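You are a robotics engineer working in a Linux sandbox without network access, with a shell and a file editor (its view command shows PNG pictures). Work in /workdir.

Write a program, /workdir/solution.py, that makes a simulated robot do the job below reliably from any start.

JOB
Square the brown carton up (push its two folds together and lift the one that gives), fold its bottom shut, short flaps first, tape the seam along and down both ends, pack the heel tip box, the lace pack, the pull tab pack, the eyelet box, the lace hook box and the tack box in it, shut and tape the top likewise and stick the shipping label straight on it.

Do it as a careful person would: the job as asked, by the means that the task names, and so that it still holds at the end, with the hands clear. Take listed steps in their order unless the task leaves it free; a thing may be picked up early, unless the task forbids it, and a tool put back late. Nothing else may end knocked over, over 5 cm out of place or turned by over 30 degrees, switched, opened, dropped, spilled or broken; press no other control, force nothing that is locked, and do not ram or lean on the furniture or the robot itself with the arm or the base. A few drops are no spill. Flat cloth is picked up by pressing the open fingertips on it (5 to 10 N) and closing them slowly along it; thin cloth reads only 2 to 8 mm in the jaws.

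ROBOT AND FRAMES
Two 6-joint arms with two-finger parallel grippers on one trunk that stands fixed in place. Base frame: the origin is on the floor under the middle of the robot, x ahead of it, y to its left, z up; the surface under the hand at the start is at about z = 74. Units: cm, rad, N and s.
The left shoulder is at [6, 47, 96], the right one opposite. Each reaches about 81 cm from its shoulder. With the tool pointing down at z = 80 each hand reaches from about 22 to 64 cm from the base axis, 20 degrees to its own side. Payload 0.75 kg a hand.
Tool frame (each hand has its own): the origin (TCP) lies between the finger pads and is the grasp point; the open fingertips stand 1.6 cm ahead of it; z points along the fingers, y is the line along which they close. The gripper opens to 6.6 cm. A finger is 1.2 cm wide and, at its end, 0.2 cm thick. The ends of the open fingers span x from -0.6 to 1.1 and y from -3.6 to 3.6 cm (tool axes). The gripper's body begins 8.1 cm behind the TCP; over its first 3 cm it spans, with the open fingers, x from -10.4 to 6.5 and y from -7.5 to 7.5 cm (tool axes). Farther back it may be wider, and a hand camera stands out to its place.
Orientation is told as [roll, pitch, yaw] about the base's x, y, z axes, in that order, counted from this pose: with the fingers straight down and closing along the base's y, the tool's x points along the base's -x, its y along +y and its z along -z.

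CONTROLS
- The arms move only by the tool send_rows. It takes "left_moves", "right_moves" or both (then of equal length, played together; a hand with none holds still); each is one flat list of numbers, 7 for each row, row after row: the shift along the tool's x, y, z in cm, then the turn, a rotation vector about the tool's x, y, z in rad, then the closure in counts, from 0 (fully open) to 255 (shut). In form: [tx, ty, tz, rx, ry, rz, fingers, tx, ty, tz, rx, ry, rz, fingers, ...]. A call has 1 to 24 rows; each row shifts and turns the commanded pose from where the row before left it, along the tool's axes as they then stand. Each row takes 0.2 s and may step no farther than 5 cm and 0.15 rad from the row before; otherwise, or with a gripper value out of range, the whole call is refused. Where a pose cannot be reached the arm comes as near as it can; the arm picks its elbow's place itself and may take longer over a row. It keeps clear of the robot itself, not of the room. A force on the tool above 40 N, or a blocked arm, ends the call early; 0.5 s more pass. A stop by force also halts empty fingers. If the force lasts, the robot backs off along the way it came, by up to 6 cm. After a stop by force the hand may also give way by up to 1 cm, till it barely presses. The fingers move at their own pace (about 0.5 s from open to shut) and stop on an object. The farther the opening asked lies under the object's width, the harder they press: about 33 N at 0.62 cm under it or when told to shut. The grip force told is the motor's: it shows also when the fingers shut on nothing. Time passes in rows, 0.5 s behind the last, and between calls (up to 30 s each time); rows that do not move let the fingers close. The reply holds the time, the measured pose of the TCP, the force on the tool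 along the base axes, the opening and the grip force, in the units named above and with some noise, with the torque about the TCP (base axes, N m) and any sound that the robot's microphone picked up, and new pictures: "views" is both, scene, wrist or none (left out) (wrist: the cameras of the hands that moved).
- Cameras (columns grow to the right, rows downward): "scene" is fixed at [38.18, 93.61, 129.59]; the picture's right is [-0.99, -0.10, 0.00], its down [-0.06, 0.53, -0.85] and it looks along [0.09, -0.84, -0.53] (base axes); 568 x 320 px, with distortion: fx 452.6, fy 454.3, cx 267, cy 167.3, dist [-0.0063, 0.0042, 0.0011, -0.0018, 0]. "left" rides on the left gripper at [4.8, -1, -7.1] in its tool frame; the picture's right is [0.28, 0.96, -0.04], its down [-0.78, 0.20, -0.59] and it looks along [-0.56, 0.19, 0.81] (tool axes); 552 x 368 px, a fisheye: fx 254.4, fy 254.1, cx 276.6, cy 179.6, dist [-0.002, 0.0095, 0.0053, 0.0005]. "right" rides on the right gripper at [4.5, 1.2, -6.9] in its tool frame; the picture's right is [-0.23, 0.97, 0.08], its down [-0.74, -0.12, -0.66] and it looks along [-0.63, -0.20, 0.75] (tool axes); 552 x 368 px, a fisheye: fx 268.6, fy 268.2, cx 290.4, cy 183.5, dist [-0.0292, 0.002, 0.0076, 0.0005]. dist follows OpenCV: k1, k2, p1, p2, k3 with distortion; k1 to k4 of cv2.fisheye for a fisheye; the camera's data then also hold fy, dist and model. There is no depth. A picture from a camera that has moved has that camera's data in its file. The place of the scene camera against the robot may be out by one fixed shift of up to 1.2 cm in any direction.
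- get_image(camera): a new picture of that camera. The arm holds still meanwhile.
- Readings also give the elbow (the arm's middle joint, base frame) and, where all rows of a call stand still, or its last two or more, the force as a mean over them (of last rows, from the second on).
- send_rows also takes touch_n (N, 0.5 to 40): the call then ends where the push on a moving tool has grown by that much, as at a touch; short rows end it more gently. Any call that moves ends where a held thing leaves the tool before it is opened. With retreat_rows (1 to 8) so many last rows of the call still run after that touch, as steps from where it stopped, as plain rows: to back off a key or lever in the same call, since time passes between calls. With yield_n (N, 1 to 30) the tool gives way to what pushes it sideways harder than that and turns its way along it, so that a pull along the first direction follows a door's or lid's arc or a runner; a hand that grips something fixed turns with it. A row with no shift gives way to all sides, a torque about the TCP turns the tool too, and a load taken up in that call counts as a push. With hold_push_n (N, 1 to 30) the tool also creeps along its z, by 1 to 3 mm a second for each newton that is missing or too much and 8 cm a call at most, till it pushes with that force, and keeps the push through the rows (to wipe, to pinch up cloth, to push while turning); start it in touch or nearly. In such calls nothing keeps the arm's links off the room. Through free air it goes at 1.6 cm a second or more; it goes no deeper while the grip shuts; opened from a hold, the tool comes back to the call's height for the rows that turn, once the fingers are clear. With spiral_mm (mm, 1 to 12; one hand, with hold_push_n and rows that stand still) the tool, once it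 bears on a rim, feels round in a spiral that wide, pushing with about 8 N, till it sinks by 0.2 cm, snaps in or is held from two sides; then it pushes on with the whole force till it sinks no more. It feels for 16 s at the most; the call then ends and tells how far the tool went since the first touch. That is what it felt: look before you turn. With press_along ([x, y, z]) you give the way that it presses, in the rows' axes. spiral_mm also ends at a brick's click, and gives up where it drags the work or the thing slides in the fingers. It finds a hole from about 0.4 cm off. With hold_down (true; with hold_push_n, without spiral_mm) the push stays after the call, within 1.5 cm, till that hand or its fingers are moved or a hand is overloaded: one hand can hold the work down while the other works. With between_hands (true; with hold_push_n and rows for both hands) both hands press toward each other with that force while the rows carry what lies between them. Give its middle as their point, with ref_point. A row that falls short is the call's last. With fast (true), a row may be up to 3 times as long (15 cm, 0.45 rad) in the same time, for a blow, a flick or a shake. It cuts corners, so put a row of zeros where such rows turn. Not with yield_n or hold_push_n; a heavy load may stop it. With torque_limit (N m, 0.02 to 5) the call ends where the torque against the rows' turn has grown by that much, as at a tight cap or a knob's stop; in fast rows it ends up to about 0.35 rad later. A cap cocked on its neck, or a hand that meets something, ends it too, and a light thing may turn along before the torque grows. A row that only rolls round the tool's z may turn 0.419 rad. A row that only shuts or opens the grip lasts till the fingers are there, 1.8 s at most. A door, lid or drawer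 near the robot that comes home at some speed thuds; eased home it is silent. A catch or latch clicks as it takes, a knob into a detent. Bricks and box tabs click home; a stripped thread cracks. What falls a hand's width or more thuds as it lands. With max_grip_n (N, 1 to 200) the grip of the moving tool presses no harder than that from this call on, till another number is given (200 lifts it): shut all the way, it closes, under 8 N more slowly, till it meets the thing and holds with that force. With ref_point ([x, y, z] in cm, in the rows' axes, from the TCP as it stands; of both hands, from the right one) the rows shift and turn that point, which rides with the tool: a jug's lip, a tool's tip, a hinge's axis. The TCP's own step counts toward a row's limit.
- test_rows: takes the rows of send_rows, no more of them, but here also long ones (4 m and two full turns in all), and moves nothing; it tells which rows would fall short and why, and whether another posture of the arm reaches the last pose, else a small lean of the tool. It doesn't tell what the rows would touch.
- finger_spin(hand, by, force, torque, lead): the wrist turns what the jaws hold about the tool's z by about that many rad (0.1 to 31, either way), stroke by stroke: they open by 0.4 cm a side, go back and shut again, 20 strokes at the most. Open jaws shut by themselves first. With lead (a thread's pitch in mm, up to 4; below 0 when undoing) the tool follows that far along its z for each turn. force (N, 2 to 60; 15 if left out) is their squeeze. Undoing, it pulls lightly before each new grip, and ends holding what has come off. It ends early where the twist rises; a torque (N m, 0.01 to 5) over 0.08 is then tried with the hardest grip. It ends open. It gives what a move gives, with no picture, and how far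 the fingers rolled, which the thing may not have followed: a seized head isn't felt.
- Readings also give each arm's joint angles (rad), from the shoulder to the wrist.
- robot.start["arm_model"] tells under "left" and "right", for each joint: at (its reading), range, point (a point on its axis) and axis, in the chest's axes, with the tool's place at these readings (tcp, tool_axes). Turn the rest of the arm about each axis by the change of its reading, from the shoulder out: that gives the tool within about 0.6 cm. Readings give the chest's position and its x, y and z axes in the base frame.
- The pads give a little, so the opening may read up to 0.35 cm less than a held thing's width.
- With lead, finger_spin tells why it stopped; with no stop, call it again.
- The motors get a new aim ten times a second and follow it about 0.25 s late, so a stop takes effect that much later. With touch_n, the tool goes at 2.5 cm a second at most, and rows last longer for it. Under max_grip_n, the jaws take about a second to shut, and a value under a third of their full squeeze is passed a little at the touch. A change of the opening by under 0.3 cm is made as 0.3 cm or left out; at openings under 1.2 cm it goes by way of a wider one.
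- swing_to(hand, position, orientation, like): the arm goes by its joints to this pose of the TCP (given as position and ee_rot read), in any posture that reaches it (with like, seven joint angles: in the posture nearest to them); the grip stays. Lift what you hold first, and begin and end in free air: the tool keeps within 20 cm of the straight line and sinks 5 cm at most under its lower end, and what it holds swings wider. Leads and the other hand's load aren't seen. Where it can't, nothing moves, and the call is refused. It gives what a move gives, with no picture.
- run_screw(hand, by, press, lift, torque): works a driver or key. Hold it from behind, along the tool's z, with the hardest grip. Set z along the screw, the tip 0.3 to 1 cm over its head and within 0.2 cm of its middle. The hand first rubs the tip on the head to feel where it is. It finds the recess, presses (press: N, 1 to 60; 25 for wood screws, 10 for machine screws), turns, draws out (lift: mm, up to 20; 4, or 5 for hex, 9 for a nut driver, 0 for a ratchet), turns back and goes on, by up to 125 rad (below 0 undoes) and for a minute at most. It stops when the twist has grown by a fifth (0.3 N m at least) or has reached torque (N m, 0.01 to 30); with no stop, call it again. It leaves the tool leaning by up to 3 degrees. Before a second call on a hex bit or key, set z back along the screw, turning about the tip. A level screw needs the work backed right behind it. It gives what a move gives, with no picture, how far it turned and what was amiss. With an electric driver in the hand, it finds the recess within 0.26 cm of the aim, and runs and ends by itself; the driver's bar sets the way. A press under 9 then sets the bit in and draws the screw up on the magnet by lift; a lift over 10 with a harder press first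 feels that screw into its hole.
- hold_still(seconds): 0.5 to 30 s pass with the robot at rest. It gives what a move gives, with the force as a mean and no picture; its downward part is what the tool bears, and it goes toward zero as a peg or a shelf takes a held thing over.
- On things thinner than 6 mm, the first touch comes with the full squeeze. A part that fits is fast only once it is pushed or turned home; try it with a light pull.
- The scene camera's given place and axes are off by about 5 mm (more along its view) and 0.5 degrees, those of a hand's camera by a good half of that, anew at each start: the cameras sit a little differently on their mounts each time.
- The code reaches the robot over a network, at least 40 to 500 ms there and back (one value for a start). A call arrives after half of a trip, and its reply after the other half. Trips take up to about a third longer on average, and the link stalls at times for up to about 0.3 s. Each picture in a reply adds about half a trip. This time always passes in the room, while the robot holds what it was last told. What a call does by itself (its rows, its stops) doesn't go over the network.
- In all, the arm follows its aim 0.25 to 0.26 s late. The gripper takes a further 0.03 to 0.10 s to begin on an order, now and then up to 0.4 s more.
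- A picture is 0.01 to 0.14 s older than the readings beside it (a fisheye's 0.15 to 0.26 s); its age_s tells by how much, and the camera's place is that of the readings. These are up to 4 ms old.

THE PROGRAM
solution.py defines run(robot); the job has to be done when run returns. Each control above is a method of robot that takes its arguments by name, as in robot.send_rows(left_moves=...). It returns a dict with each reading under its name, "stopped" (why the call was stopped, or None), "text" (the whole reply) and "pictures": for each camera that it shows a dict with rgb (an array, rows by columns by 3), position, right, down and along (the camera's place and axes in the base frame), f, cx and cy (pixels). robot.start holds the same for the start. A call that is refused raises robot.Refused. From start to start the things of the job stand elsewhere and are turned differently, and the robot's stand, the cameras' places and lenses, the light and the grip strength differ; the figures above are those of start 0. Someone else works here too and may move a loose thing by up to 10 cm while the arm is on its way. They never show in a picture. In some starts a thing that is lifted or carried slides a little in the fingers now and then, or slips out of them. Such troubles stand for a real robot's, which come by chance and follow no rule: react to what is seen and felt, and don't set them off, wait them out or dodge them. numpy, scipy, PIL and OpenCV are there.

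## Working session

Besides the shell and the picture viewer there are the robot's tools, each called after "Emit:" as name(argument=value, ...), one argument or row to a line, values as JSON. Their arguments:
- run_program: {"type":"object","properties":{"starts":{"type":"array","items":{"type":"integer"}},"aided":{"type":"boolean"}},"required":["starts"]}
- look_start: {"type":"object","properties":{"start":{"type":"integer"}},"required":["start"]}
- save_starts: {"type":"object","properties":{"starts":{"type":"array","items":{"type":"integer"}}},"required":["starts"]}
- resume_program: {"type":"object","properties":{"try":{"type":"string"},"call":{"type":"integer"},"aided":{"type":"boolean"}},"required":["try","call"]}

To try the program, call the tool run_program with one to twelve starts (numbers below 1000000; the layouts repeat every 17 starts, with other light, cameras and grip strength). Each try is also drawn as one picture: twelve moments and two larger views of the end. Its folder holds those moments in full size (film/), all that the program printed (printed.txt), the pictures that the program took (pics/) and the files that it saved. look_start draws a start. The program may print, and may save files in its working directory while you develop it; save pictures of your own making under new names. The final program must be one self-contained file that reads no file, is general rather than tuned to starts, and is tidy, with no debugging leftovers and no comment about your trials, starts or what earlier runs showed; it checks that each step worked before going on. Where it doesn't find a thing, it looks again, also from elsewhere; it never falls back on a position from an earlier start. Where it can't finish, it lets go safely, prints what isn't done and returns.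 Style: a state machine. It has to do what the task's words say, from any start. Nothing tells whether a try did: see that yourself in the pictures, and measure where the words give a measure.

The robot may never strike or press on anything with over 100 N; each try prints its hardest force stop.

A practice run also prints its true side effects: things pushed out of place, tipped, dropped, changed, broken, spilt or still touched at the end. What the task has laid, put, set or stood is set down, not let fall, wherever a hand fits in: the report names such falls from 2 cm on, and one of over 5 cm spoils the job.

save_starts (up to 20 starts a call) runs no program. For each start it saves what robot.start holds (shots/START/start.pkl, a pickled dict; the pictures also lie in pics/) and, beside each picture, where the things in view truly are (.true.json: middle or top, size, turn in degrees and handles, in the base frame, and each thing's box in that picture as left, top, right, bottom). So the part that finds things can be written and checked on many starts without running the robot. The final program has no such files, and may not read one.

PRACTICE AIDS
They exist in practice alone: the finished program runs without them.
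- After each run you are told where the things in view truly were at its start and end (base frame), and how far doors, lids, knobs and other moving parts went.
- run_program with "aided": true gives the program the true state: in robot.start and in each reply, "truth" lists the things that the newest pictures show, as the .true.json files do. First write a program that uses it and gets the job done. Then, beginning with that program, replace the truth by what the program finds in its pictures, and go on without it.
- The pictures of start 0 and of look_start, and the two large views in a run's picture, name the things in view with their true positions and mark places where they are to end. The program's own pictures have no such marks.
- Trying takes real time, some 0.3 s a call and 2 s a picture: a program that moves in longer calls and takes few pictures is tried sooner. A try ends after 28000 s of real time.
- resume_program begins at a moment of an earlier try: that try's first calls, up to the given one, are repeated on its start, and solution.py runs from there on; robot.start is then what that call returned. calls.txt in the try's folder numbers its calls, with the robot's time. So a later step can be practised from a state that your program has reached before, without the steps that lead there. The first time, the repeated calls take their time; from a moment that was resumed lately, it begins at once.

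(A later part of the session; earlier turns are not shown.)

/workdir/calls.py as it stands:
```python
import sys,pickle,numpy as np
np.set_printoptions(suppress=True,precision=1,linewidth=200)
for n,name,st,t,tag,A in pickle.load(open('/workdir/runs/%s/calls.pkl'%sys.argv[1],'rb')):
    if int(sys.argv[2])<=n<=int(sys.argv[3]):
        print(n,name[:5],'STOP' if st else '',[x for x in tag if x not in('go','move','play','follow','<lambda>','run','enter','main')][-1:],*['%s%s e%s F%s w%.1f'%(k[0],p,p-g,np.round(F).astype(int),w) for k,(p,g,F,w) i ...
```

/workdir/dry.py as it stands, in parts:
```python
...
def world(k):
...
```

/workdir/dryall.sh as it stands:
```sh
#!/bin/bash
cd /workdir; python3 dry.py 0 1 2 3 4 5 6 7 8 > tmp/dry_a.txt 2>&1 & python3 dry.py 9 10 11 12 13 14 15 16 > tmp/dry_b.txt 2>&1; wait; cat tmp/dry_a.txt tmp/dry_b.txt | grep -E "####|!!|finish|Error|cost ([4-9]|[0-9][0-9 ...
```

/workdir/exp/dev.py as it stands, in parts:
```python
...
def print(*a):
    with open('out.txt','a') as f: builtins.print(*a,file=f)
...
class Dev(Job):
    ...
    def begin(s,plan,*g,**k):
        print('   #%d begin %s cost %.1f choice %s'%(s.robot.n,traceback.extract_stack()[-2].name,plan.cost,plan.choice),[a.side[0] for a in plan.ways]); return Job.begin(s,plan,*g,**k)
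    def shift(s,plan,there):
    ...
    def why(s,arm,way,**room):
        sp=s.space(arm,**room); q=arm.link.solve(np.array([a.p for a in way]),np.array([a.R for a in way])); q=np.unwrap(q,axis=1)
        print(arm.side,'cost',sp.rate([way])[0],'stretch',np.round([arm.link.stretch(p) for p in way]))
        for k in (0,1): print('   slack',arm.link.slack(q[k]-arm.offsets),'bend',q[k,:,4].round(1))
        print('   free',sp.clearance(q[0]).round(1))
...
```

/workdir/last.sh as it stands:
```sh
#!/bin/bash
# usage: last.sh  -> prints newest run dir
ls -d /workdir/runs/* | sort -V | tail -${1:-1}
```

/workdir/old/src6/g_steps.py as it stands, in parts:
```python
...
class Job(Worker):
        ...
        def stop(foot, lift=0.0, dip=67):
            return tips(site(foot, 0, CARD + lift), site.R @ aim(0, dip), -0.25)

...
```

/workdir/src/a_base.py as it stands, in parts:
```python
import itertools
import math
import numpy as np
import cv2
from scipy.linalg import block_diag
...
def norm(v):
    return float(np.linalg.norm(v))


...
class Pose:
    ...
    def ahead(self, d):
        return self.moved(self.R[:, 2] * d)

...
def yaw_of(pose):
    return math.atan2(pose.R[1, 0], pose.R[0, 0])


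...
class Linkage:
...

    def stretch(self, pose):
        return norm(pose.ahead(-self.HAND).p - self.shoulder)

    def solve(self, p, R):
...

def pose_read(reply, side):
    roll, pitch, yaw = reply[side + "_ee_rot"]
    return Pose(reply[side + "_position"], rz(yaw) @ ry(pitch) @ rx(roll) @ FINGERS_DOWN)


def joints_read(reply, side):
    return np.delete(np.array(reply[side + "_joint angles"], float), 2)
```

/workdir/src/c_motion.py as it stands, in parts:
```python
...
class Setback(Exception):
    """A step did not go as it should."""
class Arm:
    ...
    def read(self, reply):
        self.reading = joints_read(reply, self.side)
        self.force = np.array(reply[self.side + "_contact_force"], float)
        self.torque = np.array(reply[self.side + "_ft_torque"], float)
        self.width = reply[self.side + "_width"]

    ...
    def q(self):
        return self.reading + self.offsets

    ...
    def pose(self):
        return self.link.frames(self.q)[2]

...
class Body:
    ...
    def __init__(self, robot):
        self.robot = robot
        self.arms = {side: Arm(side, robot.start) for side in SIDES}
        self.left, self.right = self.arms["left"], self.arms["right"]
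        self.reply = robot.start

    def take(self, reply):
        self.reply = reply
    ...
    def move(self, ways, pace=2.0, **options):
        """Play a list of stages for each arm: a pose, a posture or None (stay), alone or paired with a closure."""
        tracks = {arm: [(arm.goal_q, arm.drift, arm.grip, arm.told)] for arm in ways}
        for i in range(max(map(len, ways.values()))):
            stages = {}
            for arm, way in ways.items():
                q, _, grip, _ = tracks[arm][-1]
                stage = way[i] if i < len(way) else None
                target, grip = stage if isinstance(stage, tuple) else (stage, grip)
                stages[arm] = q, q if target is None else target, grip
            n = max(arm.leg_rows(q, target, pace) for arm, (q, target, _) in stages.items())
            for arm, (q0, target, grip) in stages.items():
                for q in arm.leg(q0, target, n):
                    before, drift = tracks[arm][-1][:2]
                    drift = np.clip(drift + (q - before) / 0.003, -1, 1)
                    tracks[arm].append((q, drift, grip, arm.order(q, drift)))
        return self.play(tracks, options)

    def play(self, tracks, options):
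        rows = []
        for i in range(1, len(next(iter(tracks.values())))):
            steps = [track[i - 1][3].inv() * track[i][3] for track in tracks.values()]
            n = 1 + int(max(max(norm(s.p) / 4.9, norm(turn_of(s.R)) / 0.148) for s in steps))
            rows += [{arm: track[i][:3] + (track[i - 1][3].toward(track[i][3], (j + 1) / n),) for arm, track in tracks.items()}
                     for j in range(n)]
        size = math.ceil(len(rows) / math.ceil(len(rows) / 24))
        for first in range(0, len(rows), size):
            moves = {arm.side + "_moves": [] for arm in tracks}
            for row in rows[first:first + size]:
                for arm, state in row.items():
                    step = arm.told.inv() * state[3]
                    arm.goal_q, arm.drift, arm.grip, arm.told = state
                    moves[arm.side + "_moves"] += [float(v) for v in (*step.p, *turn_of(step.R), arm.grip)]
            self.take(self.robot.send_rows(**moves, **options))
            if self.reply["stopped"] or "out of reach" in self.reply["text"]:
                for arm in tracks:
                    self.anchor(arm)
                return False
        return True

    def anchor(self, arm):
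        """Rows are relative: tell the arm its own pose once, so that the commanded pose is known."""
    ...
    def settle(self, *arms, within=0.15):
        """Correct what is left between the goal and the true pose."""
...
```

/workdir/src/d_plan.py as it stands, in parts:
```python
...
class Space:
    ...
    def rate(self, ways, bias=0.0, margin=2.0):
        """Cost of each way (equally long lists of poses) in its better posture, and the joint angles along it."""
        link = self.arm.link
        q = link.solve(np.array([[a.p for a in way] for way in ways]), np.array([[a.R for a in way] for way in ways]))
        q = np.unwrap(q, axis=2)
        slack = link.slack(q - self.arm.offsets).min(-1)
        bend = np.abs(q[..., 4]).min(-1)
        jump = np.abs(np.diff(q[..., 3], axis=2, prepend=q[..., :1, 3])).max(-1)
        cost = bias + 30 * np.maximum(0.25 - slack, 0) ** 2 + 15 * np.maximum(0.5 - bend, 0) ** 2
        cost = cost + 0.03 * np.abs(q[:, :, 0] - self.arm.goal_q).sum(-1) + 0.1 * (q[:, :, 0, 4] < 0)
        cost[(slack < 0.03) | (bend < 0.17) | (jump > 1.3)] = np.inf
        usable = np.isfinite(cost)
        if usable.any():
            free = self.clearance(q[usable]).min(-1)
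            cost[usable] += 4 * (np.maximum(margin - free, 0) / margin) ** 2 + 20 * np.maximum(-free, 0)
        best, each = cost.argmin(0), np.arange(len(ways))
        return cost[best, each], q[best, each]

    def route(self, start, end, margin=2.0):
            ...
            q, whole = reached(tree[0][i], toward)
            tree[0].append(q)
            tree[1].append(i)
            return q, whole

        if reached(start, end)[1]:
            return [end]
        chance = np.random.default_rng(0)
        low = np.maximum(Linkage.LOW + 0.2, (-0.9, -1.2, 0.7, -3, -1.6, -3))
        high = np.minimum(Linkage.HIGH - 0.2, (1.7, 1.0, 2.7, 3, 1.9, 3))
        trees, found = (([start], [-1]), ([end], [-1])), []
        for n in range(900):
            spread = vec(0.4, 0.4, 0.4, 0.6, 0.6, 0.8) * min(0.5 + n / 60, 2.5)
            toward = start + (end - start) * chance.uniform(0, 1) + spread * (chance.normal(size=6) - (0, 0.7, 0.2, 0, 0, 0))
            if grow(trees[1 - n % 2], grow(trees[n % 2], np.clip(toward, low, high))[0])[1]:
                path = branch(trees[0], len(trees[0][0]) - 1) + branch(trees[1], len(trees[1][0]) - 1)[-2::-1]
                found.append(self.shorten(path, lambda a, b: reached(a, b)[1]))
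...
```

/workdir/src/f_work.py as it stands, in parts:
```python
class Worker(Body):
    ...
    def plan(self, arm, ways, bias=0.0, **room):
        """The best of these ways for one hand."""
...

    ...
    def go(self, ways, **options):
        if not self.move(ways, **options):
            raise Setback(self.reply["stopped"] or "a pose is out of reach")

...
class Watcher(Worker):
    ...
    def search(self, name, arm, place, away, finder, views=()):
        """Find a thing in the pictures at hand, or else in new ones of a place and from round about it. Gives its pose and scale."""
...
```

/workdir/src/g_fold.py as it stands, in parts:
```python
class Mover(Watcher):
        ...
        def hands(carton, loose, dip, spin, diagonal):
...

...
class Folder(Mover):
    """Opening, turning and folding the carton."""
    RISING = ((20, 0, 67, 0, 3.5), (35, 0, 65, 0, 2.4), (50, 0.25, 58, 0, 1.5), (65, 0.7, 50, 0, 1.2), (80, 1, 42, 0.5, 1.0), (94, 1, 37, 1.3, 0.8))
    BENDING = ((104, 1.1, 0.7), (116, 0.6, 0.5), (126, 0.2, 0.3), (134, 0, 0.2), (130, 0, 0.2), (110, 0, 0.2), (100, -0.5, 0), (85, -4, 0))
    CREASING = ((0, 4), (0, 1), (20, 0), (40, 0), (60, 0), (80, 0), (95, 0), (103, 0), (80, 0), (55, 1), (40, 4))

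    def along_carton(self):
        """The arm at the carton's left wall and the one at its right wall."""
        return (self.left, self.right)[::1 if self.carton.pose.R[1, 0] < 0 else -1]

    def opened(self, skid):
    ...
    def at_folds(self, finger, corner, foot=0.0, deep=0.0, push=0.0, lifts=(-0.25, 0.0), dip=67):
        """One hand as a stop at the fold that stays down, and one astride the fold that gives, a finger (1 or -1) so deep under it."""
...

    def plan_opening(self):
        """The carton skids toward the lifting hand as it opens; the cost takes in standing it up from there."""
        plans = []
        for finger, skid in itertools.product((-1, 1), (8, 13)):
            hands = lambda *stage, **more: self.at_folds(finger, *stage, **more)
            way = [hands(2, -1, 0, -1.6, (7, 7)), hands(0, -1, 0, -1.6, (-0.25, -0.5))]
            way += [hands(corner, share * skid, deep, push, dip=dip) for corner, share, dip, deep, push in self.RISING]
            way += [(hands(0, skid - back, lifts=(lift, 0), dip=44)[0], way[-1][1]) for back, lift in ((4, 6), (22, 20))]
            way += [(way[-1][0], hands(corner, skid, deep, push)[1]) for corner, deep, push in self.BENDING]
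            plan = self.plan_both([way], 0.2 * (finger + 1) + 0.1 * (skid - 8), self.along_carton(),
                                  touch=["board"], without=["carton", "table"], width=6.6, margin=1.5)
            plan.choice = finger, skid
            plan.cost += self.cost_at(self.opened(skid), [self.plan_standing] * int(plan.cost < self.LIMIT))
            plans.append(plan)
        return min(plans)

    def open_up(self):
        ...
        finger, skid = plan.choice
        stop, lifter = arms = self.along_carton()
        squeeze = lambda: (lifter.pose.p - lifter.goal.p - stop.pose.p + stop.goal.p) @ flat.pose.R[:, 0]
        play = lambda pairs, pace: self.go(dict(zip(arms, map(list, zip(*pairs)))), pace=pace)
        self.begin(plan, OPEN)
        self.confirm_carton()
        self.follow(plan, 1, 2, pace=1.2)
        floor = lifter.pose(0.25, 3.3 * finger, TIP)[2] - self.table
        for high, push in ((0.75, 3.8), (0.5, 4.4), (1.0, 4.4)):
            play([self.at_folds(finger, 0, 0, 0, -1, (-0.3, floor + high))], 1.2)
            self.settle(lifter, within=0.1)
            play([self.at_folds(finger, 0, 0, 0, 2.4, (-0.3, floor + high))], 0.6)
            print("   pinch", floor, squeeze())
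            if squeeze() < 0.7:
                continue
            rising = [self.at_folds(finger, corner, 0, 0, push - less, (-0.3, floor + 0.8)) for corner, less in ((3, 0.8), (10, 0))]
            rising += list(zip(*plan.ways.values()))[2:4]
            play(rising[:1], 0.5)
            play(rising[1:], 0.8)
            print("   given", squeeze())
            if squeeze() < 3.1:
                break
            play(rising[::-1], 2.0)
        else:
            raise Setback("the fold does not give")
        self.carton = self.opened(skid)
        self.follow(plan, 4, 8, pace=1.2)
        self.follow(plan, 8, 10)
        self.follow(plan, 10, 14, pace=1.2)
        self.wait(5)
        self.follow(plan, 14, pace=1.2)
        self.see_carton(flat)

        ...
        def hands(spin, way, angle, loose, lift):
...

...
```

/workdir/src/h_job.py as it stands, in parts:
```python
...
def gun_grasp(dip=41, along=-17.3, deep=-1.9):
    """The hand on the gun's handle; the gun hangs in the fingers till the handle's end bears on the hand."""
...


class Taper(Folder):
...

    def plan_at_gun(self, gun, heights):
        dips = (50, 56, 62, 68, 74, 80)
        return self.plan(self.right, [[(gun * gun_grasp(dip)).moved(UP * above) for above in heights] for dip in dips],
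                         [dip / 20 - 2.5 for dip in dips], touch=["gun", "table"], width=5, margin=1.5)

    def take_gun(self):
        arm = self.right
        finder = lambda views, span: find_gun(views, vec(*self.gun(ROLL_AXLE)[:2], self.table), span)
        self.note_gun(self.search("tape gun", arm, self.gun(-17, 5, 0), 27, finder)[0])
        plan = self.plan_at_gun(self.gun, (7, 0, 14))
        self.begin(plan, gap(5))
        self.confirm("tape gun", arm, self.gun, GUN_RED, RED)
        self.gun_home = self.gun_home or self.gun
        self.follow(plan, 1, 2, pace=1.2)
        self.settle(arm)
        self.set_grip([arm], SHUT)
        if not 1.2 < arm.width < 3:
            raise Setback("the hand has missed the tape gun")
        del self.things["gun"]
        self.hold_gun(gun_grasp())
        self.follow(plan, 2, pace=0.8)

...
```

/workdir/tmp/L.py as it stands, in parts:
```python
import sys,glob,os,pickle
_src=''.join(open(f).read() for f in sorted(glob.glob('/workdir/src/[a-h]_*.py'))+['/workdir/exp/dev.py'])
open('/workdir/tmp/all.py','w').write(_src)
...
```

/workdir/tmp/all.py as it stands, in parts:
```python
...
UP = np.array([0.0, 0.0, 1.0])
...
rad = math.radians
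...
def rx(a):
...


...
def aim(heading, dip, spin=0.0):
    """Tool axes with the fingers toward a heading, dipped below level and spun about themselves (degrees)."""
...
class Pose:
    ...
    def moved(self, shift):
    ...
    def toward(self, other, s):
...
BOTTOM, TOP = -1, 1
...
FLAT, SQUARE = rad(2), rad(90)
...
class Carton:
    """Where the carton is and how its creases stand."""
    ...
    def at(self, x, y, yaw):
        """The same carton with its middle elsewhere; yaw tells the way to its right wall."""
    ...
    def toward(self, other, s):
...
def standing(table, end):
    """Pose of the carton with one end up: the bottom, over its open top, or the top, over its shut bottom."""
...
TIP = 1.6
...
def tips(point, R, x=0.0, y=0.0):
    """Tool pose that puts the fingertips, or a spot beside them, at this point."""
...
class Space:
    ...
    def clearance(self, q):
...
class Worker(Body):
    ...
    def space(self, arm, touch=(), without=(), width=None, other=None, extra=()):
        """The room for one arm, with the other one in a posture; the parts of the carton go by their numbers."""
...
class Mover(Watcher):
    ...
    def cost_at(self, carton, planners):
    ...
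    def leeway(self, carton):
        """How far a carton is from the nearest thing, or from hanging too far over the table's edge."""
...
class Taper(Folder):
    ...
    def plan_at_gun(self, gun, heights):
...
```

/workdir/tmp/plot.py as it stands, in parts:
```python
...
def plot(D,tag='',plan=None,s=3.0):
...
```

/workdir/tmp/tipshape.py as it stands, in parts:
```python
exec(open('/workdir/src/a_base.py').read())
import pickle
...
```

```bash
cd /workdir && python3 calls.py 074_start0 64 146 | awk 'NR<=6 || (NR>=8&&NR<=16) || (NR>=19&&NR<=24) || NR>=37' | head -34; cat v.sh; ls runs/074_start0/pics | grep left
```

```text
65 send_  ['<module>'] l[41.8 23.  78.4] e[-0.1  0.  -0.1] F[3 0 6] w6.6 r[ 43.3 -17.7  79.3] e[-0.  -0.  -0.1] F[2 1 5] w6.6
66 send_  ['<module>'] l[42.  22.5 74.4] e[ 0.1  0.5 -0.1] F[-11  11  14] w6.6 r[ 43.2 -16.8  76.2] e[-0.1 -0.2 -0. ] F[-11  -8   4] w6.6
67 send_  ['<module>'] l[42.  22.3 74.4] e[ 0.1  0.4 -0. ] F[-9 10  9] w6.6 r[ 43.8 -15.7  78.3] e[ 0.5 -1.4 -0.4] F[ -1 -12  -9] w6.6
68 send_  ['<module>'] l[42.  22.3 74.4] e[ 0.1  0.4 -0. ] F[-10  10   9] w6.6 r[ 43.8 -15.7  78.3] e[ 0.5 -1.4 -0.4] F[ -2 -12  -9] w6.6
70 send_  ['<module>'] l[42.  22.4 74.4] e[ 0.1  0.4 -0. ] F[-10  11  13] w6.6 r[ 44.  -15.5  78. ] e[ 0.8 -1.8 -0.7] F[-12 -25   4] w6.6
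74 send_  ['<module>'] l[41.7 23.6 78.2] e[-0.1  0.1 -0.3] F[ -1  -1 -10] w6.6 r[ 43.4 -17.7  80.4] e[ 0.1 -0.   0. ] F[-1  0 -8] w6.6
77 send_  ['<module>'] l[41.7 23.7 78.5] e[ 0.1 -0.  -0. ] F[13 -6 -7] w6.6 r[ 43.8 -16.7  78.6] e[ 0.  -0.1  0.3] F[11  9 -7] w6.6
78 send_  ['<module>'] l[41.7 23.4 74.4] e[ 0.1  0.6 -0.1] F[-12  11  10] w6.6 r[ 44.2 -16.   75.1] e[ 0.5 -0.4  0.4] F[-13 -13   8] w6.5
79 send_  ['<module>'] l[41.7 23.1 74.4] e[ 0.1  0.3 -0. ] F[-9  6  6] w6.6 r[ 43.7 -13.2  77.4] e[0.1 0.1 0.3] F[ 1  0 -8] w6.6
80 send_  ['<module>'] l[41.7 23.1 74.4] e[ 0.1  0.3 -0. ] F[-9  6  7] w6.6 r[ 43.7 -13.2  77.4] e[0.  0.1 0.3] F[ 1  0 -8] w6.6
82 send_  ['<module>'] l[41.7 23.1 74.4] e[ 0.1  0.3 -0. ] F[-9  6  8] w6.6 r[ 43.7 -12.8  77.2] e[ 0.1 -0.1  0.1] F[-12 -12   2] w6.6
84 send_  ['<module>'] l[41.7 23.1 74.4] e[ 0.1  0.3 -0. ] F[-10   6   7] w6.6 r[ 43.8 -12.3  77.1] e[ 0.2 -0.2  0. ] F[-13 -12   2] w6.6
86 send_  ['<module>'] l[41.7 23.1 74.4] e[ 0.1  0.3 -0. ] F[-9  6  7] w6.6 r[ 43.6 -11.7  77.1] e[ 0.1 -0.2  0. ] F[-13 -11   1] w6.6
88 send_  ['<module>'] l[41.7 23.1 74.4] e[ 0.1  0.3 -0. ] F[-8  6  7] w6.6 r[ 43.6 -11.1  77.2] e[ 0.1 -0.2  0.1] F[-13 -12   2] w6.6
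90 send_  ['<module>'] l[41.7 23.1 74.4] e[ 0.1  0.3 -0. ] F[-10   6   7] w6.6 r[ 43.5 -10.4  77.1] e[ 0.  -0.1 -0. ] F[-14 -12   2] w6.6
97 send_  ['<module>'] l[41.8 24.1 78.5] e[ 0.   0.  -0.2] F[ 2 -2  5] w6.6 r[ 44.5 -16.5  79.4] e[ 0.3 -0.   0. ] F[14  8 -6] w6.6
98 send_  ['<module>'] l[42.  23.5 74.5] e[ 0.1  0.4 -0.1] F[-8  5  8] w6.6 r[ 44.  -15.6  76. ] e[-0.1 -0.2 -0.2] F[-10  -7   5] w6.6
99 send_  ['<module>'] l[42.1 23.7 74.5] e[ 0.2  0.6 -0.1] F[-8  9  9] w6.6 r[ 44.5 -14.3  78.2] e[ 0.5 -1.2 -0.5] F[ -1 -10  -8] w6.6
100 send_  ['<module>'] l[42.1 23.7 74.5] e[ 0.2  0.6 -0.1] F[-8 10  9] w6.6 r[ 44.6 -14.3  78.3] e[ 0.6 -1.2 -0.4] F[  0 -10 -10] w6.6
102 send_  ['<module>'] l[42.2 23.8 74.5] e[ 0.3  0.7 -0.1] F[-9 10 11] w6.6 r[ 44.8 -14.2  78. ] e[ 0.8 -1.6 -0.7] F[-12 -18   3] w6.6
104 send_  ['<module>'] l[42.3 23.9 74.5] e[ 0.4  0.8 -0.1] F[-9 12 12] w6.6 r[ 45. -14.  78.] e[ 1.  -2.1 -0.7] F[-13 -23   4] w6.6
128 send_  ['<module>'] l[42.6 25.6 74.4] e[ 0.4  0.6 -0.1] F[-12  11  14] w6.6 r[ 44.4 -14.2  76.6] e[ 0.1 -0.2 -0.1] F[-9 -6  5] w6.6
129 send_  ['<module>'] l[42.5 25.4 74.3] e[ 0.3  0.4 -0.1] F[-10   8  10] w6.6 r[ 44.3 -12.1  79.2] e[ 0.1 -0.4 -0. ] F[-1 -2 -8] w6.6
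130 send_  ['<module>'] l[42.5 25.4 74.3] e[ 0.3  0.4 -0.1] F[-10   8  10] w6.6 r[ 44.3 -12.1  79.2] e[ 0.1 -0.4 -0. ] F[  1  -2 -10] w6.6
132 send_  ['<module>'] l[42.5 25.4 74.3] e[ 0.3  0.4 -0.1] F[-9  8 11] w6.6 r[ 44.4 -11.8  78.9] e[ 0.2 -0.7 -0.3] F[-10 -10   3] w6.6
134 send_  ['<module>'] l[42.5 25.4 74.4] e[ 0.4  0.4 -0.1] F[-9  6 11] w6.6 r[ 44.4 -11.   78.9] e[ 0.2 -0.6 -0.3] F[-11  -9   3] w6.6
136 send_  ['<module>'] l[42.5 25.4 74.4] e[ 0.4  0.4 -0.1] F[-9  7 10] w6.6 r[ 44.5 -10.5  78.9] e[ 0.3 -0.6 -0.3] F[-10 -12   4] w6.6
138 send_  ['<module>'] l[42.5 25.4 74.4] e[ 0.4  0.4 -0.1] F[-10   7  10] w6.6 r[44.5 -9.8 79. ] e[ 0.4 -0.6 -0.2] F[-10 -10   3] w6.6
140 send_  ['<module>'] l[42.5 25.3 74.4] e[ 0.4  0.3 -0.1] F[-9  7 10] w6.6 r[44.5 -9.2 79. ] e[ 0.4 -0.6 -0.2] F[-11 -10   4] w6.6
144 send_  ['<module>'] l[42.1 26.6 78.4] e[ 0.   0.1 -0.1] F[ 3 -3 -9] w6.6 r[ 44.4 -15.2  81.1] e[-0.  -0.2 -0. ] F[-2  1 -9] w6.6
145 send_  ['<module>'] l[42.  26.6 78.5] e[-0.   0.1 -0.1] F[ 3 -2 -9] w6.6 r[44.  -6.9 79.9] e[0.  0.  0.1] F[ 0  0 -8] w6.6
#!/bin/bash
# v.sh [pattern] [n] [cols] [scale]: log + montage of the last n pictures of the newest run
cd /workdir; R=$(./last.sh); cut -c1-260 $R/out.txt | sed 's/array//g; s/np.float64//g'; echo $R
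python3 tmp/mont.py tmp/m.png ${3:-3} ${4:-0.8} $(ls $R/pics/*${1}.png | tail -${2:-6})
081_left.json
081_left.png
093_left.json
093_left.png
113_left.json
113_left.png
127_left.json
127_left.png
143_left.json
143_left.png
163_left.json
163_left.png
```

```bash
cd /workdir && P=runs/074_start0/pics; ls $P | sed -n 1,40p | grep png | tr '\n' ' '; python3 tmp/mont.py tmp/m.png 3 1.0 $P/081_left.png $P/113_left.png $P/143_left.png $P/082_right.png $P/114_right.png $P/144_right.png
```

```text
081_left.png 085_scene.png 090_scene.png 092_scene.png 093_left.png 094_right.png 097_scene.png 102_scene.png 104_scene.png 106_scene.png 108_scene.png 110_scene.png 112_scene.png 113_left.png 114_right.png 117_scene.png 122_scene.png 124_scene.png 126_scene.png 127_left.png [ WARN:0@0.025] global loadsave.cpp:275 findDecoder imread_('runs/074_start0/pics/082_right.png'): can't open/read file: check file path/integrity
Traceback (most recent call last):
  File "/workdir/tmp/mont.py", line 17, in <module>
    mont(sys.argv[4:],sys.argv[1],int(sys.argv[2]),float(sys.argv[3]))
    ~~~~^^^^^^^^^^^^^^^^^^^^^^^^^^^^^^^^^^^^^^^^^^^^^^^^^^^^^^^^^^^^^^
  File "/workdir/tmp/mont.py", line 7, in mont
    im=im.copy()
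       ^^^^^^^
AttributeError: 'NoneType' object has no attribute 'copy'
```

View /workdir/tmp/m.png

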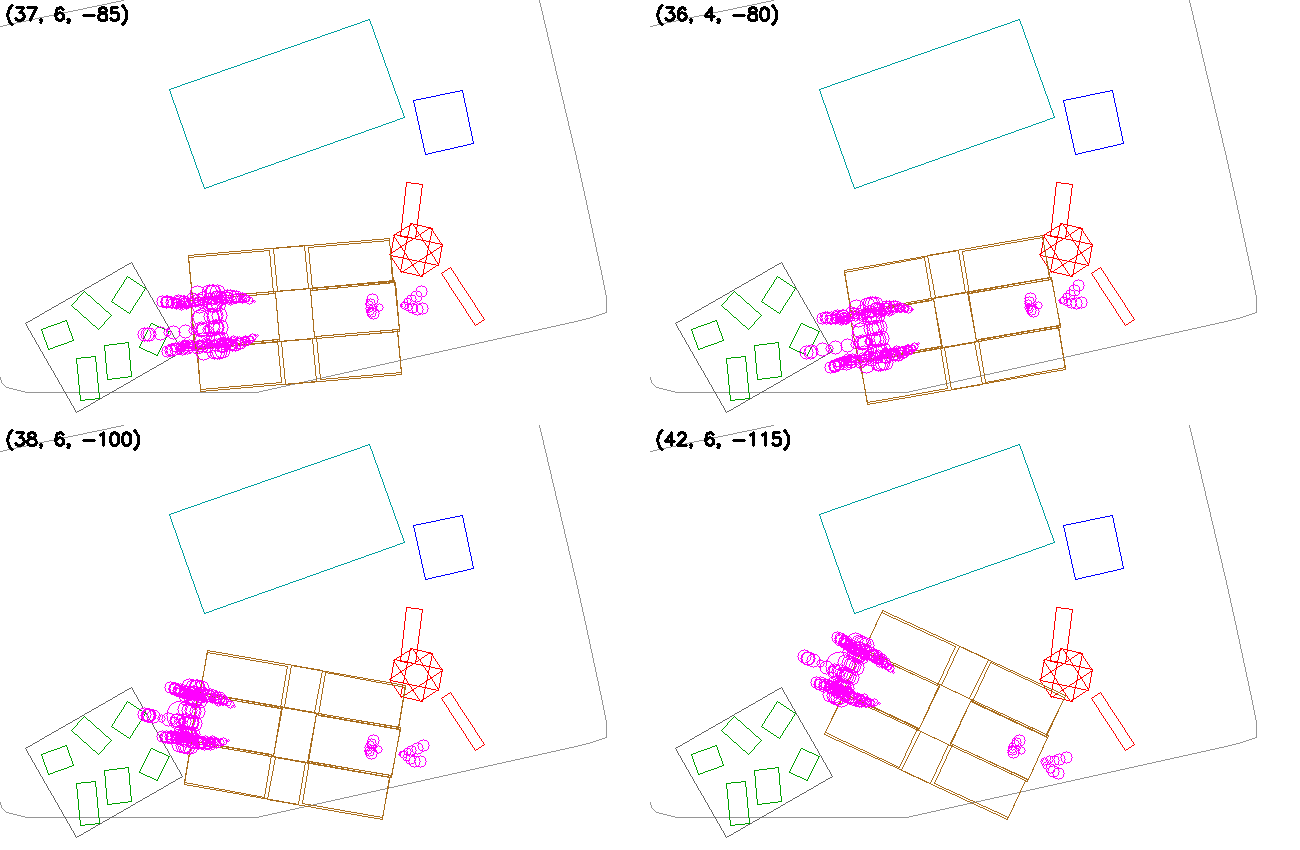

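```bash
cd /workdir && P=runs/074_start0/pics; python3 tmp/mont.py tmp/m.png 3 1.0 $P/093_left.png $P/113_left.png $P/163_left.png $P/094_right.png $P/114_right.png $P/164_right.png
```

```text
(no output)
```

View /workdir/tmp/m.png

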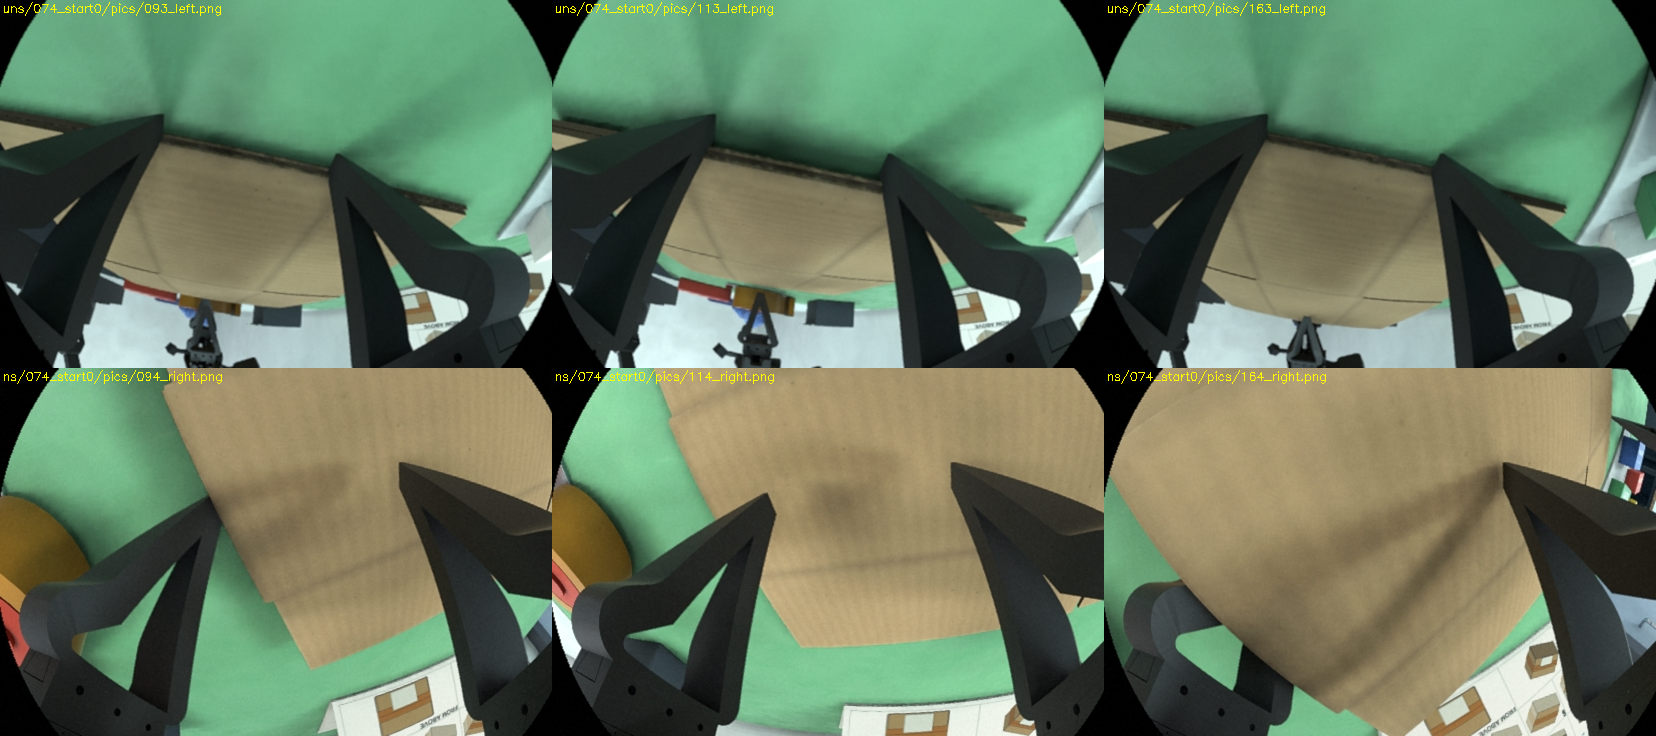

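```bash
cd /workdir && python3 - <<'E'
s=open('src/g_fold.py').read()
a=s.index('        for high, push in ((0.75, 3.8)'); b=s.index('        else:\n            raise Setback("the fold does not give")')
s=s[:a]+'''        for high, push in ((0.75, 3.2), (0.5, 3.8), (0.9, 4.2)):
            pinch = lambda push, lift: [self.at_folds(finger, 0, 0, 0, push, (-0.25, floor + high + lift))]
            play(pinch(-1, 0), 1.2)
            self.settle(lifter)
            play(pinch(1.9, 0) + pinch(1.9, 2.2), 0.6)
            print("   pinch", floor, squeeze())
            if squeeze() < 0.7:
                play(pinch(-1, 2.2), 1.2)
                continue
            play(pinch(push, 2.5), 0.08)
            rising = pinch(2.8, 3.5) + list(zip(*plan.ways.values()))[2:4]
            play(rising, 0.7)
            print("   given", squeeze())
            if squeeze() < 2.5:
                break
            play(rising[::-1] + pinch(1.9, 0), 2.0)
'''+s[b:]
s=s.replace("RISING = ((20, 0, 67, 0, 3.5), (35, 0, 65, 0, 2.4), (50, 0.25, 58, 0, 1.5),","RISING = ((20, 0, 67, 0, 2.2), (35, 0, 65, 0, 1.7), (50, 0.25, 58, 0, 1.4),")
s=s.replace("way += [hands(corner, share * skid, deep, push, dip=dip) for","way += [hands(corner, share * skid, deep, push, (0.5 if share else 0, 0), dip) for")
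open('src/g_fold.py','w').write(s)

s=open('src/c_motion.py').read()
s=s.replace('''        return self.play(tracks, options)

    def play(self, tracks, options):
''','''        return self.play(tracks, options, 2 * (pace <= 2 or any(arm.link.span(row[0]) > 54 for arm in ways for row in tracks[arm])))

    def play(self, tracks, options, again):
        """Send the tracks as rows. The joints' friction can trip the force limit, so after such a stop they may be taken up again."""
''')
s=s.replace('''            if self.reply["stopped"] or "out of reach" in self.reply["text"]:
                for arm in tracks:
                    self.anchor(arm)
                return False
''','''            self.heard += self.reply["text"]
            self.halt = self.reply["stopped"] or ("out of reach" in self.reply["text"] and "a pose is out of reach")
            if self.halt:
                row = re.search(r"stopped in row (\\d+)", self.reply["text"])
                for arm in tracks:
                    self.anchor(arm)
                if not (again and row and "force" in self.halt):
                    return False
                rest = rows[first + max(int(row[1]) - 2, 0):]
                return self.play({arm: [(None, None, None, arm.told)] + [row[arm] for row in rest] for arm in tracks}, options, again - 1)
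''')
s=s.replace('''        self.reply = robot.start

    def take''','''        self.reply, self.heard, self.halt = robot.start, "", None

    def take''')
open('src/c_motion.py','w').write(s)
s=open('src/f_work.py').read()
s=s.replace('raise Setback(self.reply["stopped"] or "a pose is out of reach")','raise Setback(self.halt)')
open('src/f_work.py','w').write(s)
s=open('src/a_base.py').read()
s=s.replace("import math\n","import math\nimport re\n",1)
s=s.replace('''    def stretch(self, pose):
        return norm(pose.ahead(-self.HAND).p - self.shoulder)
''','''    def span(self, q):
        """How far the wrist is from the shoulder."""
        return (self.UPPER + self.FORE) * np.cos((q[..., 2] - self.CRANK) / 2)
''')
a=s.index('def pose_read'); b=s.index('def joints_read'); s=s[:a]+s[b:]
open('src/a_base.py','w').write(s)
s=open('src/d_plan.py').read()
s=s.replace('''        cost[(slack < 0.03)''','''        cost += (np.maximum(link.span(q).max(-1) - 54.5, 0) / 2.4) ** 2
        cost[(slack < 0.03)''')
s=s.replace("(-0.9, -1.2, 0.7, -3, -1.6, -3)","(-0.9, -1.2, 0.95, -3, -1.6, -3)")
open('src/d_plan.py','w').write(s)
s=open('exp/dev.py').read()
s=s.replace("np.round([arm.link.stretch(p) for p in way])","arm.link.span(q[0]).round()")
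open('exp/dev.py','w').write(s)
E
python3 - <<'E'
import pickle
for c in pickle.load(open('/workdir/runs/073_start2/calls.pkl','rb')):
    if c[2]: print(repr(c[2]))
E
cat > tmp/t6.py <<'E'
import sys; sys.path.insert(0,'/workdir'); from dry import *
from plot import plot
for k in range(17):
    D=world(k); D.carton=Carton(standing(D.table,TOP),SQUARE,np.full(8,SQUARE)).at(42,10,-1); p=D.plan_at_gun(D.gun,(7,0,14)); q=p.angles[D.right]
    print(k,'gun yaw %.0f'%math.degrees(yaw_of(D.gun)),D.gun(-17.3,3.3,0)[:2],'cost %.1f'%p.cost,p.choice,D.right.link.span(q).round(),q[1].round(1))
E
python3 tmp/t6.py; grep -A14 "layout 1$" tmp/dry_a.txt | tail -5
```

```text
'stopped in row 5 (left hand): the force on the tool passed its limit at 43 N (the readings are from after the stop); the commanded pose is now the measured one'
0 gun yaw -7 [ 36.04 -34.75] cost 2.3 4 [28. 27. 31.] [ 0.5  0.3  2.4 -0.7  0.3 -1.9]
1 gun yaw 33 [ 45.79 -24.29] cost inf 0 [32. 32. 34.] [0.5 0.5 2.2 2.9 0.3 0.1]
2 gun yaw -9 [ 43.2  -35.23] cost 1.7 2 [31. 30. 33.] [ 0.5  0.4  2.3 -1.5  0.3 -1.1]
3 gun yaw -11 [ 45.75 -27.91] cost 0.9 2 [37. 37. 39.] [ 0.6  0.5  2.  -1.   0.4 -1.5]
4 gun yaw 19 [ 42.57 -36.79] cost inf 0 [24. 24. 26.] [0.2 0.4 2.5 3.  0.5 0. ]
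5 gun yaw 43 [ 51.98 -38.94] cost 1.0 2 [39. 39. 40.] [0.  0.6 2.  0.9 0.4 1.6]
6 gun yaw 78 [ 39.95 -31.56] cost 0.8 2 [33. 32. 34.] [0.2 0.5 2.2 1.  0.5 1. ]
7 gun yaw -7 [ 49.54 -38.55] cost 1.5 4 [39. 39. 41.] [ 0.2  0.5  1.9 -0.2  0.4 -2.6]
8 gun yaw -11 [ 50.85 -42.81] cost 1.4 4 [40. 39. 42.] [ 0.1  0.5  1.9 -0.2  0.4 -2.6]
9 gun yaw 24 [ 35.42 -39.59] cost 3.0 5 [28. 27. 31.] [0.2 0.2 2.4 0.1 0.3 2.8]
10 gun yaw 58 [ 52.7  -41.62] cost 0.8 2 [42. 41. 43.] [-0.1  0.6  1.8  0.8  0.6  1.4]
11 gun yaw 39 [ 48.74 -37.05] cost 1.4 4 [39. 39. 41.] [0.2 0.5 2.  0.3 0.4 2.3]
12 gun yaw 41 [ 44.46 -47.  ] cost 0.9 2 [32. 32. 34.] [-0.2  0.4  2.2  1.2  0.4  1.2]
13 gun yaw -12 [ 40.94 -45.85] cost 2.4 5 [32. 31. 34.] [ 0.1  0.4  2.2 -0.1  0.4 -2.8]
14 gun yaw -19 [ 46.13 -30.42] cost 0.9 2 [37. 36. 39.] [ 0.6  0.5  2.  -0.9  0.5 -1.4]
15 gun yaw 25 [ 46.07 -31.63] cost 3.7 3 [36. 35. 38.] [0.4 0.4 2.1 0.2 0.2 2.9]
16 gun yaw 7 [ 46.67 -40.32] cost inf 0 [27. 28. 29.] [ 0.2  0.5  2.4 -3.   0.4 -0. ]
== shut_short_flaps #25 t74 real7 cpu31
   site 8 1.0336292256889892
   shift to [ 38.06   1.08 -99.5 ]
   #25 begin shift cost 0.3 choice 0 ['l', 'r']
   #32 begin fold_short cost 0.5 choice 15 ['l', 'r']
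```

```bash
cd /workdir && python3 - <<'E'
s=open('src/h_job.py').read()
a=s.index('    def plan_at_gun'); b=s.index('    def take_gun')
s=s[:a]+'''    def plan_at_gun(self, gun, heights):
        """The hand may be a little skew on the handle, where its wrist would be at a stop."""
        holds = list(itertools.product(range(50, 81, 6), (0, -6, 6, -12, 12), (0, -6, 6)))
        grasps = [gun * tips(gun_grasp()(0, 0, TIP), rx(rad(roll)) @ aim(skew, dip, 180)) for dip, skew, roll in holds]
        return self.plan(self.right, [[grasp.moved(UP * above) for above in heights] for grasp in grasps],
                         [dip / 20 - 2.5 + abs(skew) / 8 + abs(roll) / 5 for dip, skew, roll in holds], touch=["gun", "table"], width=5, margin=1.5)

'''+s[b:]
open('src/h_job.py','w').write(s)
E
sed -i 's/p.choice,D.right/list(itertools.product(range(50, 81, 6), (0, -6, 6, -12, 12), (0, -6, 6)))[p.choice],D.right/' tmp/t6.py; python3 tmp/t6.py; ./dryall.sh
```

```text
0 gun yaw -7 [ 36.04 -34.75] cost 2.3 (74, 0, 0) [28. 27. 31.] [ 0.5  0.3  2.4 -0.7  0.3 -1.9]
1 gun yaw 33 [ 45.79 -24.29] cost 2.5 (74, 6, 0) [41. 40. 43.] [0.5 0.5 1.9 0.1 0.5 2.9]
2 gun yaw -9 [ 43.2  -35.23] cost 1.7 (62, 0, 0) [31. 30. 33.] [ 0.5  0.4  2.3 -1.5  0.3 -1.1]
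3 gun yaw -11 [ 45.75 -27.91] cost 0.9 (62, 0, 0) [37. 37. 39.] [ 0.6  0.5  2.  -1.   0.4 -1.5]
4 gun yaw 19 [ 42.57 -36.79] cost 3.0 (80, 6, 0) [35. 34. 37.] [0.3 0.4 2.1 0.1 0.4 2.9]
5 gun yaw 43 [ 51.98 -38.94] cost 1.0 (62, 0, 0) [39. 39. 40.] [0.  0.6 2.  0.9 0.4 1.6]
6 gun yaw 78 [ 39.95 -31.56] cost 0.8 (62, 0, 0) [33. 32. 34.] [0.2 0.5 2.2 1.  0.5 1. ]
7 gun yaw -7 [ 49.54 -38.55] cost 1.5 (74, 0, 0) [39. 39. 41.] [ 0.2  0.5  1.9 -0.2  0.4 -2.6]
8 gun yaw -11 [ 50.85 -42.81] cost 1.4 (74, 0, 0) [40. 39. 42.] [ 0.1  0.5  1.9 -0.2  0.4 -2.6]
9 gun yaw 24 [ 35.42 -39.59] cost 3.0 (80, 6, 0) [28. 27. 31.] [0.2 0.2 2.4 0.2 0.3 2.7]
10 gun yaw 58 [ 52.7  -41.62] cost 0.8 (62, 0, 0) [42. 41. 43.] [-0.1  0.6  1.8  0.8  0.6  1.4]
11 gun yaw 39 [ 48.74 -37.05] cost 1.4 (74, 0, 0) [39. 39. 41.] [0.2 0.5 2.  0.3 0.4 2.3]
12 gun yaw 41 [ 44.46 -47.  ] cost 0.9 (62, 0, 0) [32. 32. 34.] [-0.2  0.4  2.2  1.2  0.4  1.2]
13 gun yaw -12 [ 40.94 -45.85] cost 2.4 (80, 0, 0) [32. 31. 34.] [ 0.1  0.4  2.2 -0.1  0.4 -2.8]
14 gun yaw -19 [ 46.13 -30.42] cost 0.9 (62, 0, 0) [37. 36. 39.] [ 0.6  0.5  2.  -0.9  0.5 -1.4]
15 gun yaw 25 [ 46.07 -31.63] cost 2.5 (74, 6, 0) [38. 37. 40.] [0.3 0.5 2.  0.1 0.4 2.8]
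16 gun yaw 7 [ 46.67 -40.32] cost 3.3 (74, -6, 0) [36. 35. 38.] [ 0.2  0.5  2.1 -0.2  0.3 -2.8]
#### layout 0
   #107 begin pack_item cost 4.2 choice 54 ['l']
== finish #218 t718 real30 cpu31
#### layout 1
!! #37 shut_long_flaps the hands have no room to work [('shut_long_flaps', 1929), ('fold_long', 1526), ('begin', 2068), ('begin', 1092)]
#### layout 2
== finish #234 t751 real59 cpu108
#### layout 3
   #44 begin fold_long cost 4.0 choice 3 ['l', 'r']
   #49 begin take_gun cost 4.1 choice 12 ['r']
== finish #213 t698 real29 cpu137
#### layout 4
   #44 begin fold_long cost 4.5 choice 14 ['l', 'r']
   #106 begin pack_item cost 6.4 choice 45 ['l']
!! #145 pack the hand does not reach into the carton [('pack', 1955), ('pack_item', 1761)]
#### layout 5
== finish #225 t734 real43 cpu202
#### layout 6
   #80 begin turn_over cost 7.6 choice 3 ['l', 'r']
   #189 begin shift cost 4.6 choice 10 ['l', 'r']
== finish #217 t708 real38 cpu239
#### layout 7
== finish #235 t768 real66 cpu304
#### layout 8
   #43 begin fold_long cost 4.5 choice 14 ['l', 'r']
   #200 begin take_label cost 28.0 choice 4 ['r']
!! #200 stick_label the hands have no room to work [('stick_label', 1961), ('take_label', 1808), ('begin', 2068), ('begin', 1092)]
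#### layout 9
== finish #237 t756 real58 cpu58
#### layout 10
   #80 begin turn_over cost 7.8 choice 3 ['l', 'r']
   #131 begin pack_item cost 4.1 choice 14 ['l']
== finish #239 t769 real96 cpu153
#### layout 11
== finish #222 t721 real38 cpu190
#### layout 12
   #205 begin take_label cost 4.8 choice 7 ['r']
== finish #225 t727 real52 cpu241
#### layout 13
   #44 begin fold_long cost 4.5 choice 14 ['l', 'r']
   #114 begin pack_item cost 5.0 choice 68 ['l']
== finish #231 t742 real58 cpu298
#### layout 14
   #44 begin fold_long cost 4.5 choice 14 ['l', 'r']
   #101 begin pack_item cost 4.0 choice 68 ['l']
   #110 begin pack_item cost 14.1 choice 90 ['l']
!! #110 pack the hands have no room to work [('pack', 1955), ('pack_item', 1762), ('begin', 2068), ('begin', 1092)]
#### layout 15
== finish #220 t718 real46 cpu362
#### layout 16
   #211 begin take_label cost 4.8 choice 6 ['r']
== finish #233 t753 real37 cpu399
```

```bash
cd /workdir && cat > tmp/t7.py <<'E'
import sys; sys.path.insert(0,'/workdir'); from dry import *
from plot import plot
D=world(1); c0=Carton(standing(D.table,BOTTOM),SQUARE,np.radians([0,85,0,85,0,0,0,0])).at(38,1,rad(-99)); D.carton=c0; R=[]
for x in range(34,54,3):
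  for y in range(-15,13,3):
    for a in range(-70,1,10):
        c=c0.at(x,y,rad(a))
        if D.leeway(c)>0.5:
            r=[D.cost_at(c,[p]) for p in (D.plan_far_half,D.plan_near_half,D.plan_long)]; R.append((sum(np.minimum(r,50)),x,y,a,*r,min(D.leeway(c0.toward(c,s)) for s in (.25,.5,.75))))
for r in sorted(R)[:8]: print(np.array(r))
I=[plot(D)]
D=world(8); D.carton=Carton(standing(D.table,TOP),SQUARE,np.full(8,SQUARE)).at(42,-10,rad(-35))
for dip in (20,35,45):
  way=[D.label * tips((x, 0, z), aim(0, dip,270), 0.25) for x, z in ((-10, 1.2), (-4.4, 0), (-4.4, 1), (-4.6, 3), (-5.5, 6), (-8, 9), (-12, 12))]
  print(D.space(D.right,touch=["feeder"], width=3).clearance(D.plan(D.right,[way]).angles[D.right]))
E
time python3 tmp/t7.py; grep -A75 "layout 4$" tmp/dry_a.txt | grep -B22 '!!' | cut -c1-120
```

```text
[ 51.12  37.     0.   -50.     0.19    inf   0.92   3.1 ]
[ 51.26  37.     3.   -50.     0.43    inf   0.83   3.64]
[ 51.49  34.     0.   -70.     0.19    inf   1.29   3.49]
[ 51.49  34.     3.   -60.     0.21    inf   1.29   3.15]
[ 51.5   37.     0.   -60.     0.19    inf   1.31   3.08]
[ 51.52  37.    -3.   -60.     0.2     inf   1.33   1.91]
[ 51.59  40.     0.   -60.     0.27    inf   1.32   2.67]
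[ 51.6   40.     0.   -20.      inf   1.19   0.41   2.39]
[-0.63 -1.83 -0.83  1.17  2.58  3.37  4.49]
[2.28 1.43 2.05 2.28 2.74 3.53 4.67]
[2.88 1.88 1.95 2.15 2.56 3.33 4.47]
   site 1 -0.6914664850465472
   pack lace pack (-27, 0, -16) -24 6.424719273778654 0.10945708859703612
   #106 begin pack_item cost 6.4 choice 45 ['l']
   #111 begin pack_item cost 0.1 choice 35 ['l']
== pack #117 t378 real21 cpu158
   site 1 -0.6957275355120776
   pack pull tab pack (-18, 0, 0) -20 0.14773754465837702 0.17841413801928035
   #117 begin pack_item cost 0.1 choice 56 ['l']
   #121 begin pack_item cost 0.2 choice 12 ['l']
== pack #127 t403 real21 cpu158
   site 1 -0.7806586961935308
   pack eyelet box (-18, 0, 0) -20 0.17115524288399564 0.2193413038064692
   #127 begin pack_item cost 0.2 choice 56 ['l']
   #131 begin pack_item cost 0.2 choice 12 ['l']
== pack #136 t426 real21 cpu159
   site 1 -0.9719070156059388
   pack lace hook box (36, 0, 0) 16 0.48626394683585045 0.15432234289875893
   #136 begin pack_item cost 0.5 choice 140 ['l']
   #140 begin pack_item cost 0.2 choice 15 ['l']
== pack #145 t449 real22 cpu159
   site 1 -0.8850092105731756
   pack tack box (-54, 0, 0) -44 inf inf
!! #145 pack the hand does not reach into the carton [('pack', 1955), ('pack_item', 1761)]
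real	1m27.975s
user	1m27.498s
sys	0m0.616s
```

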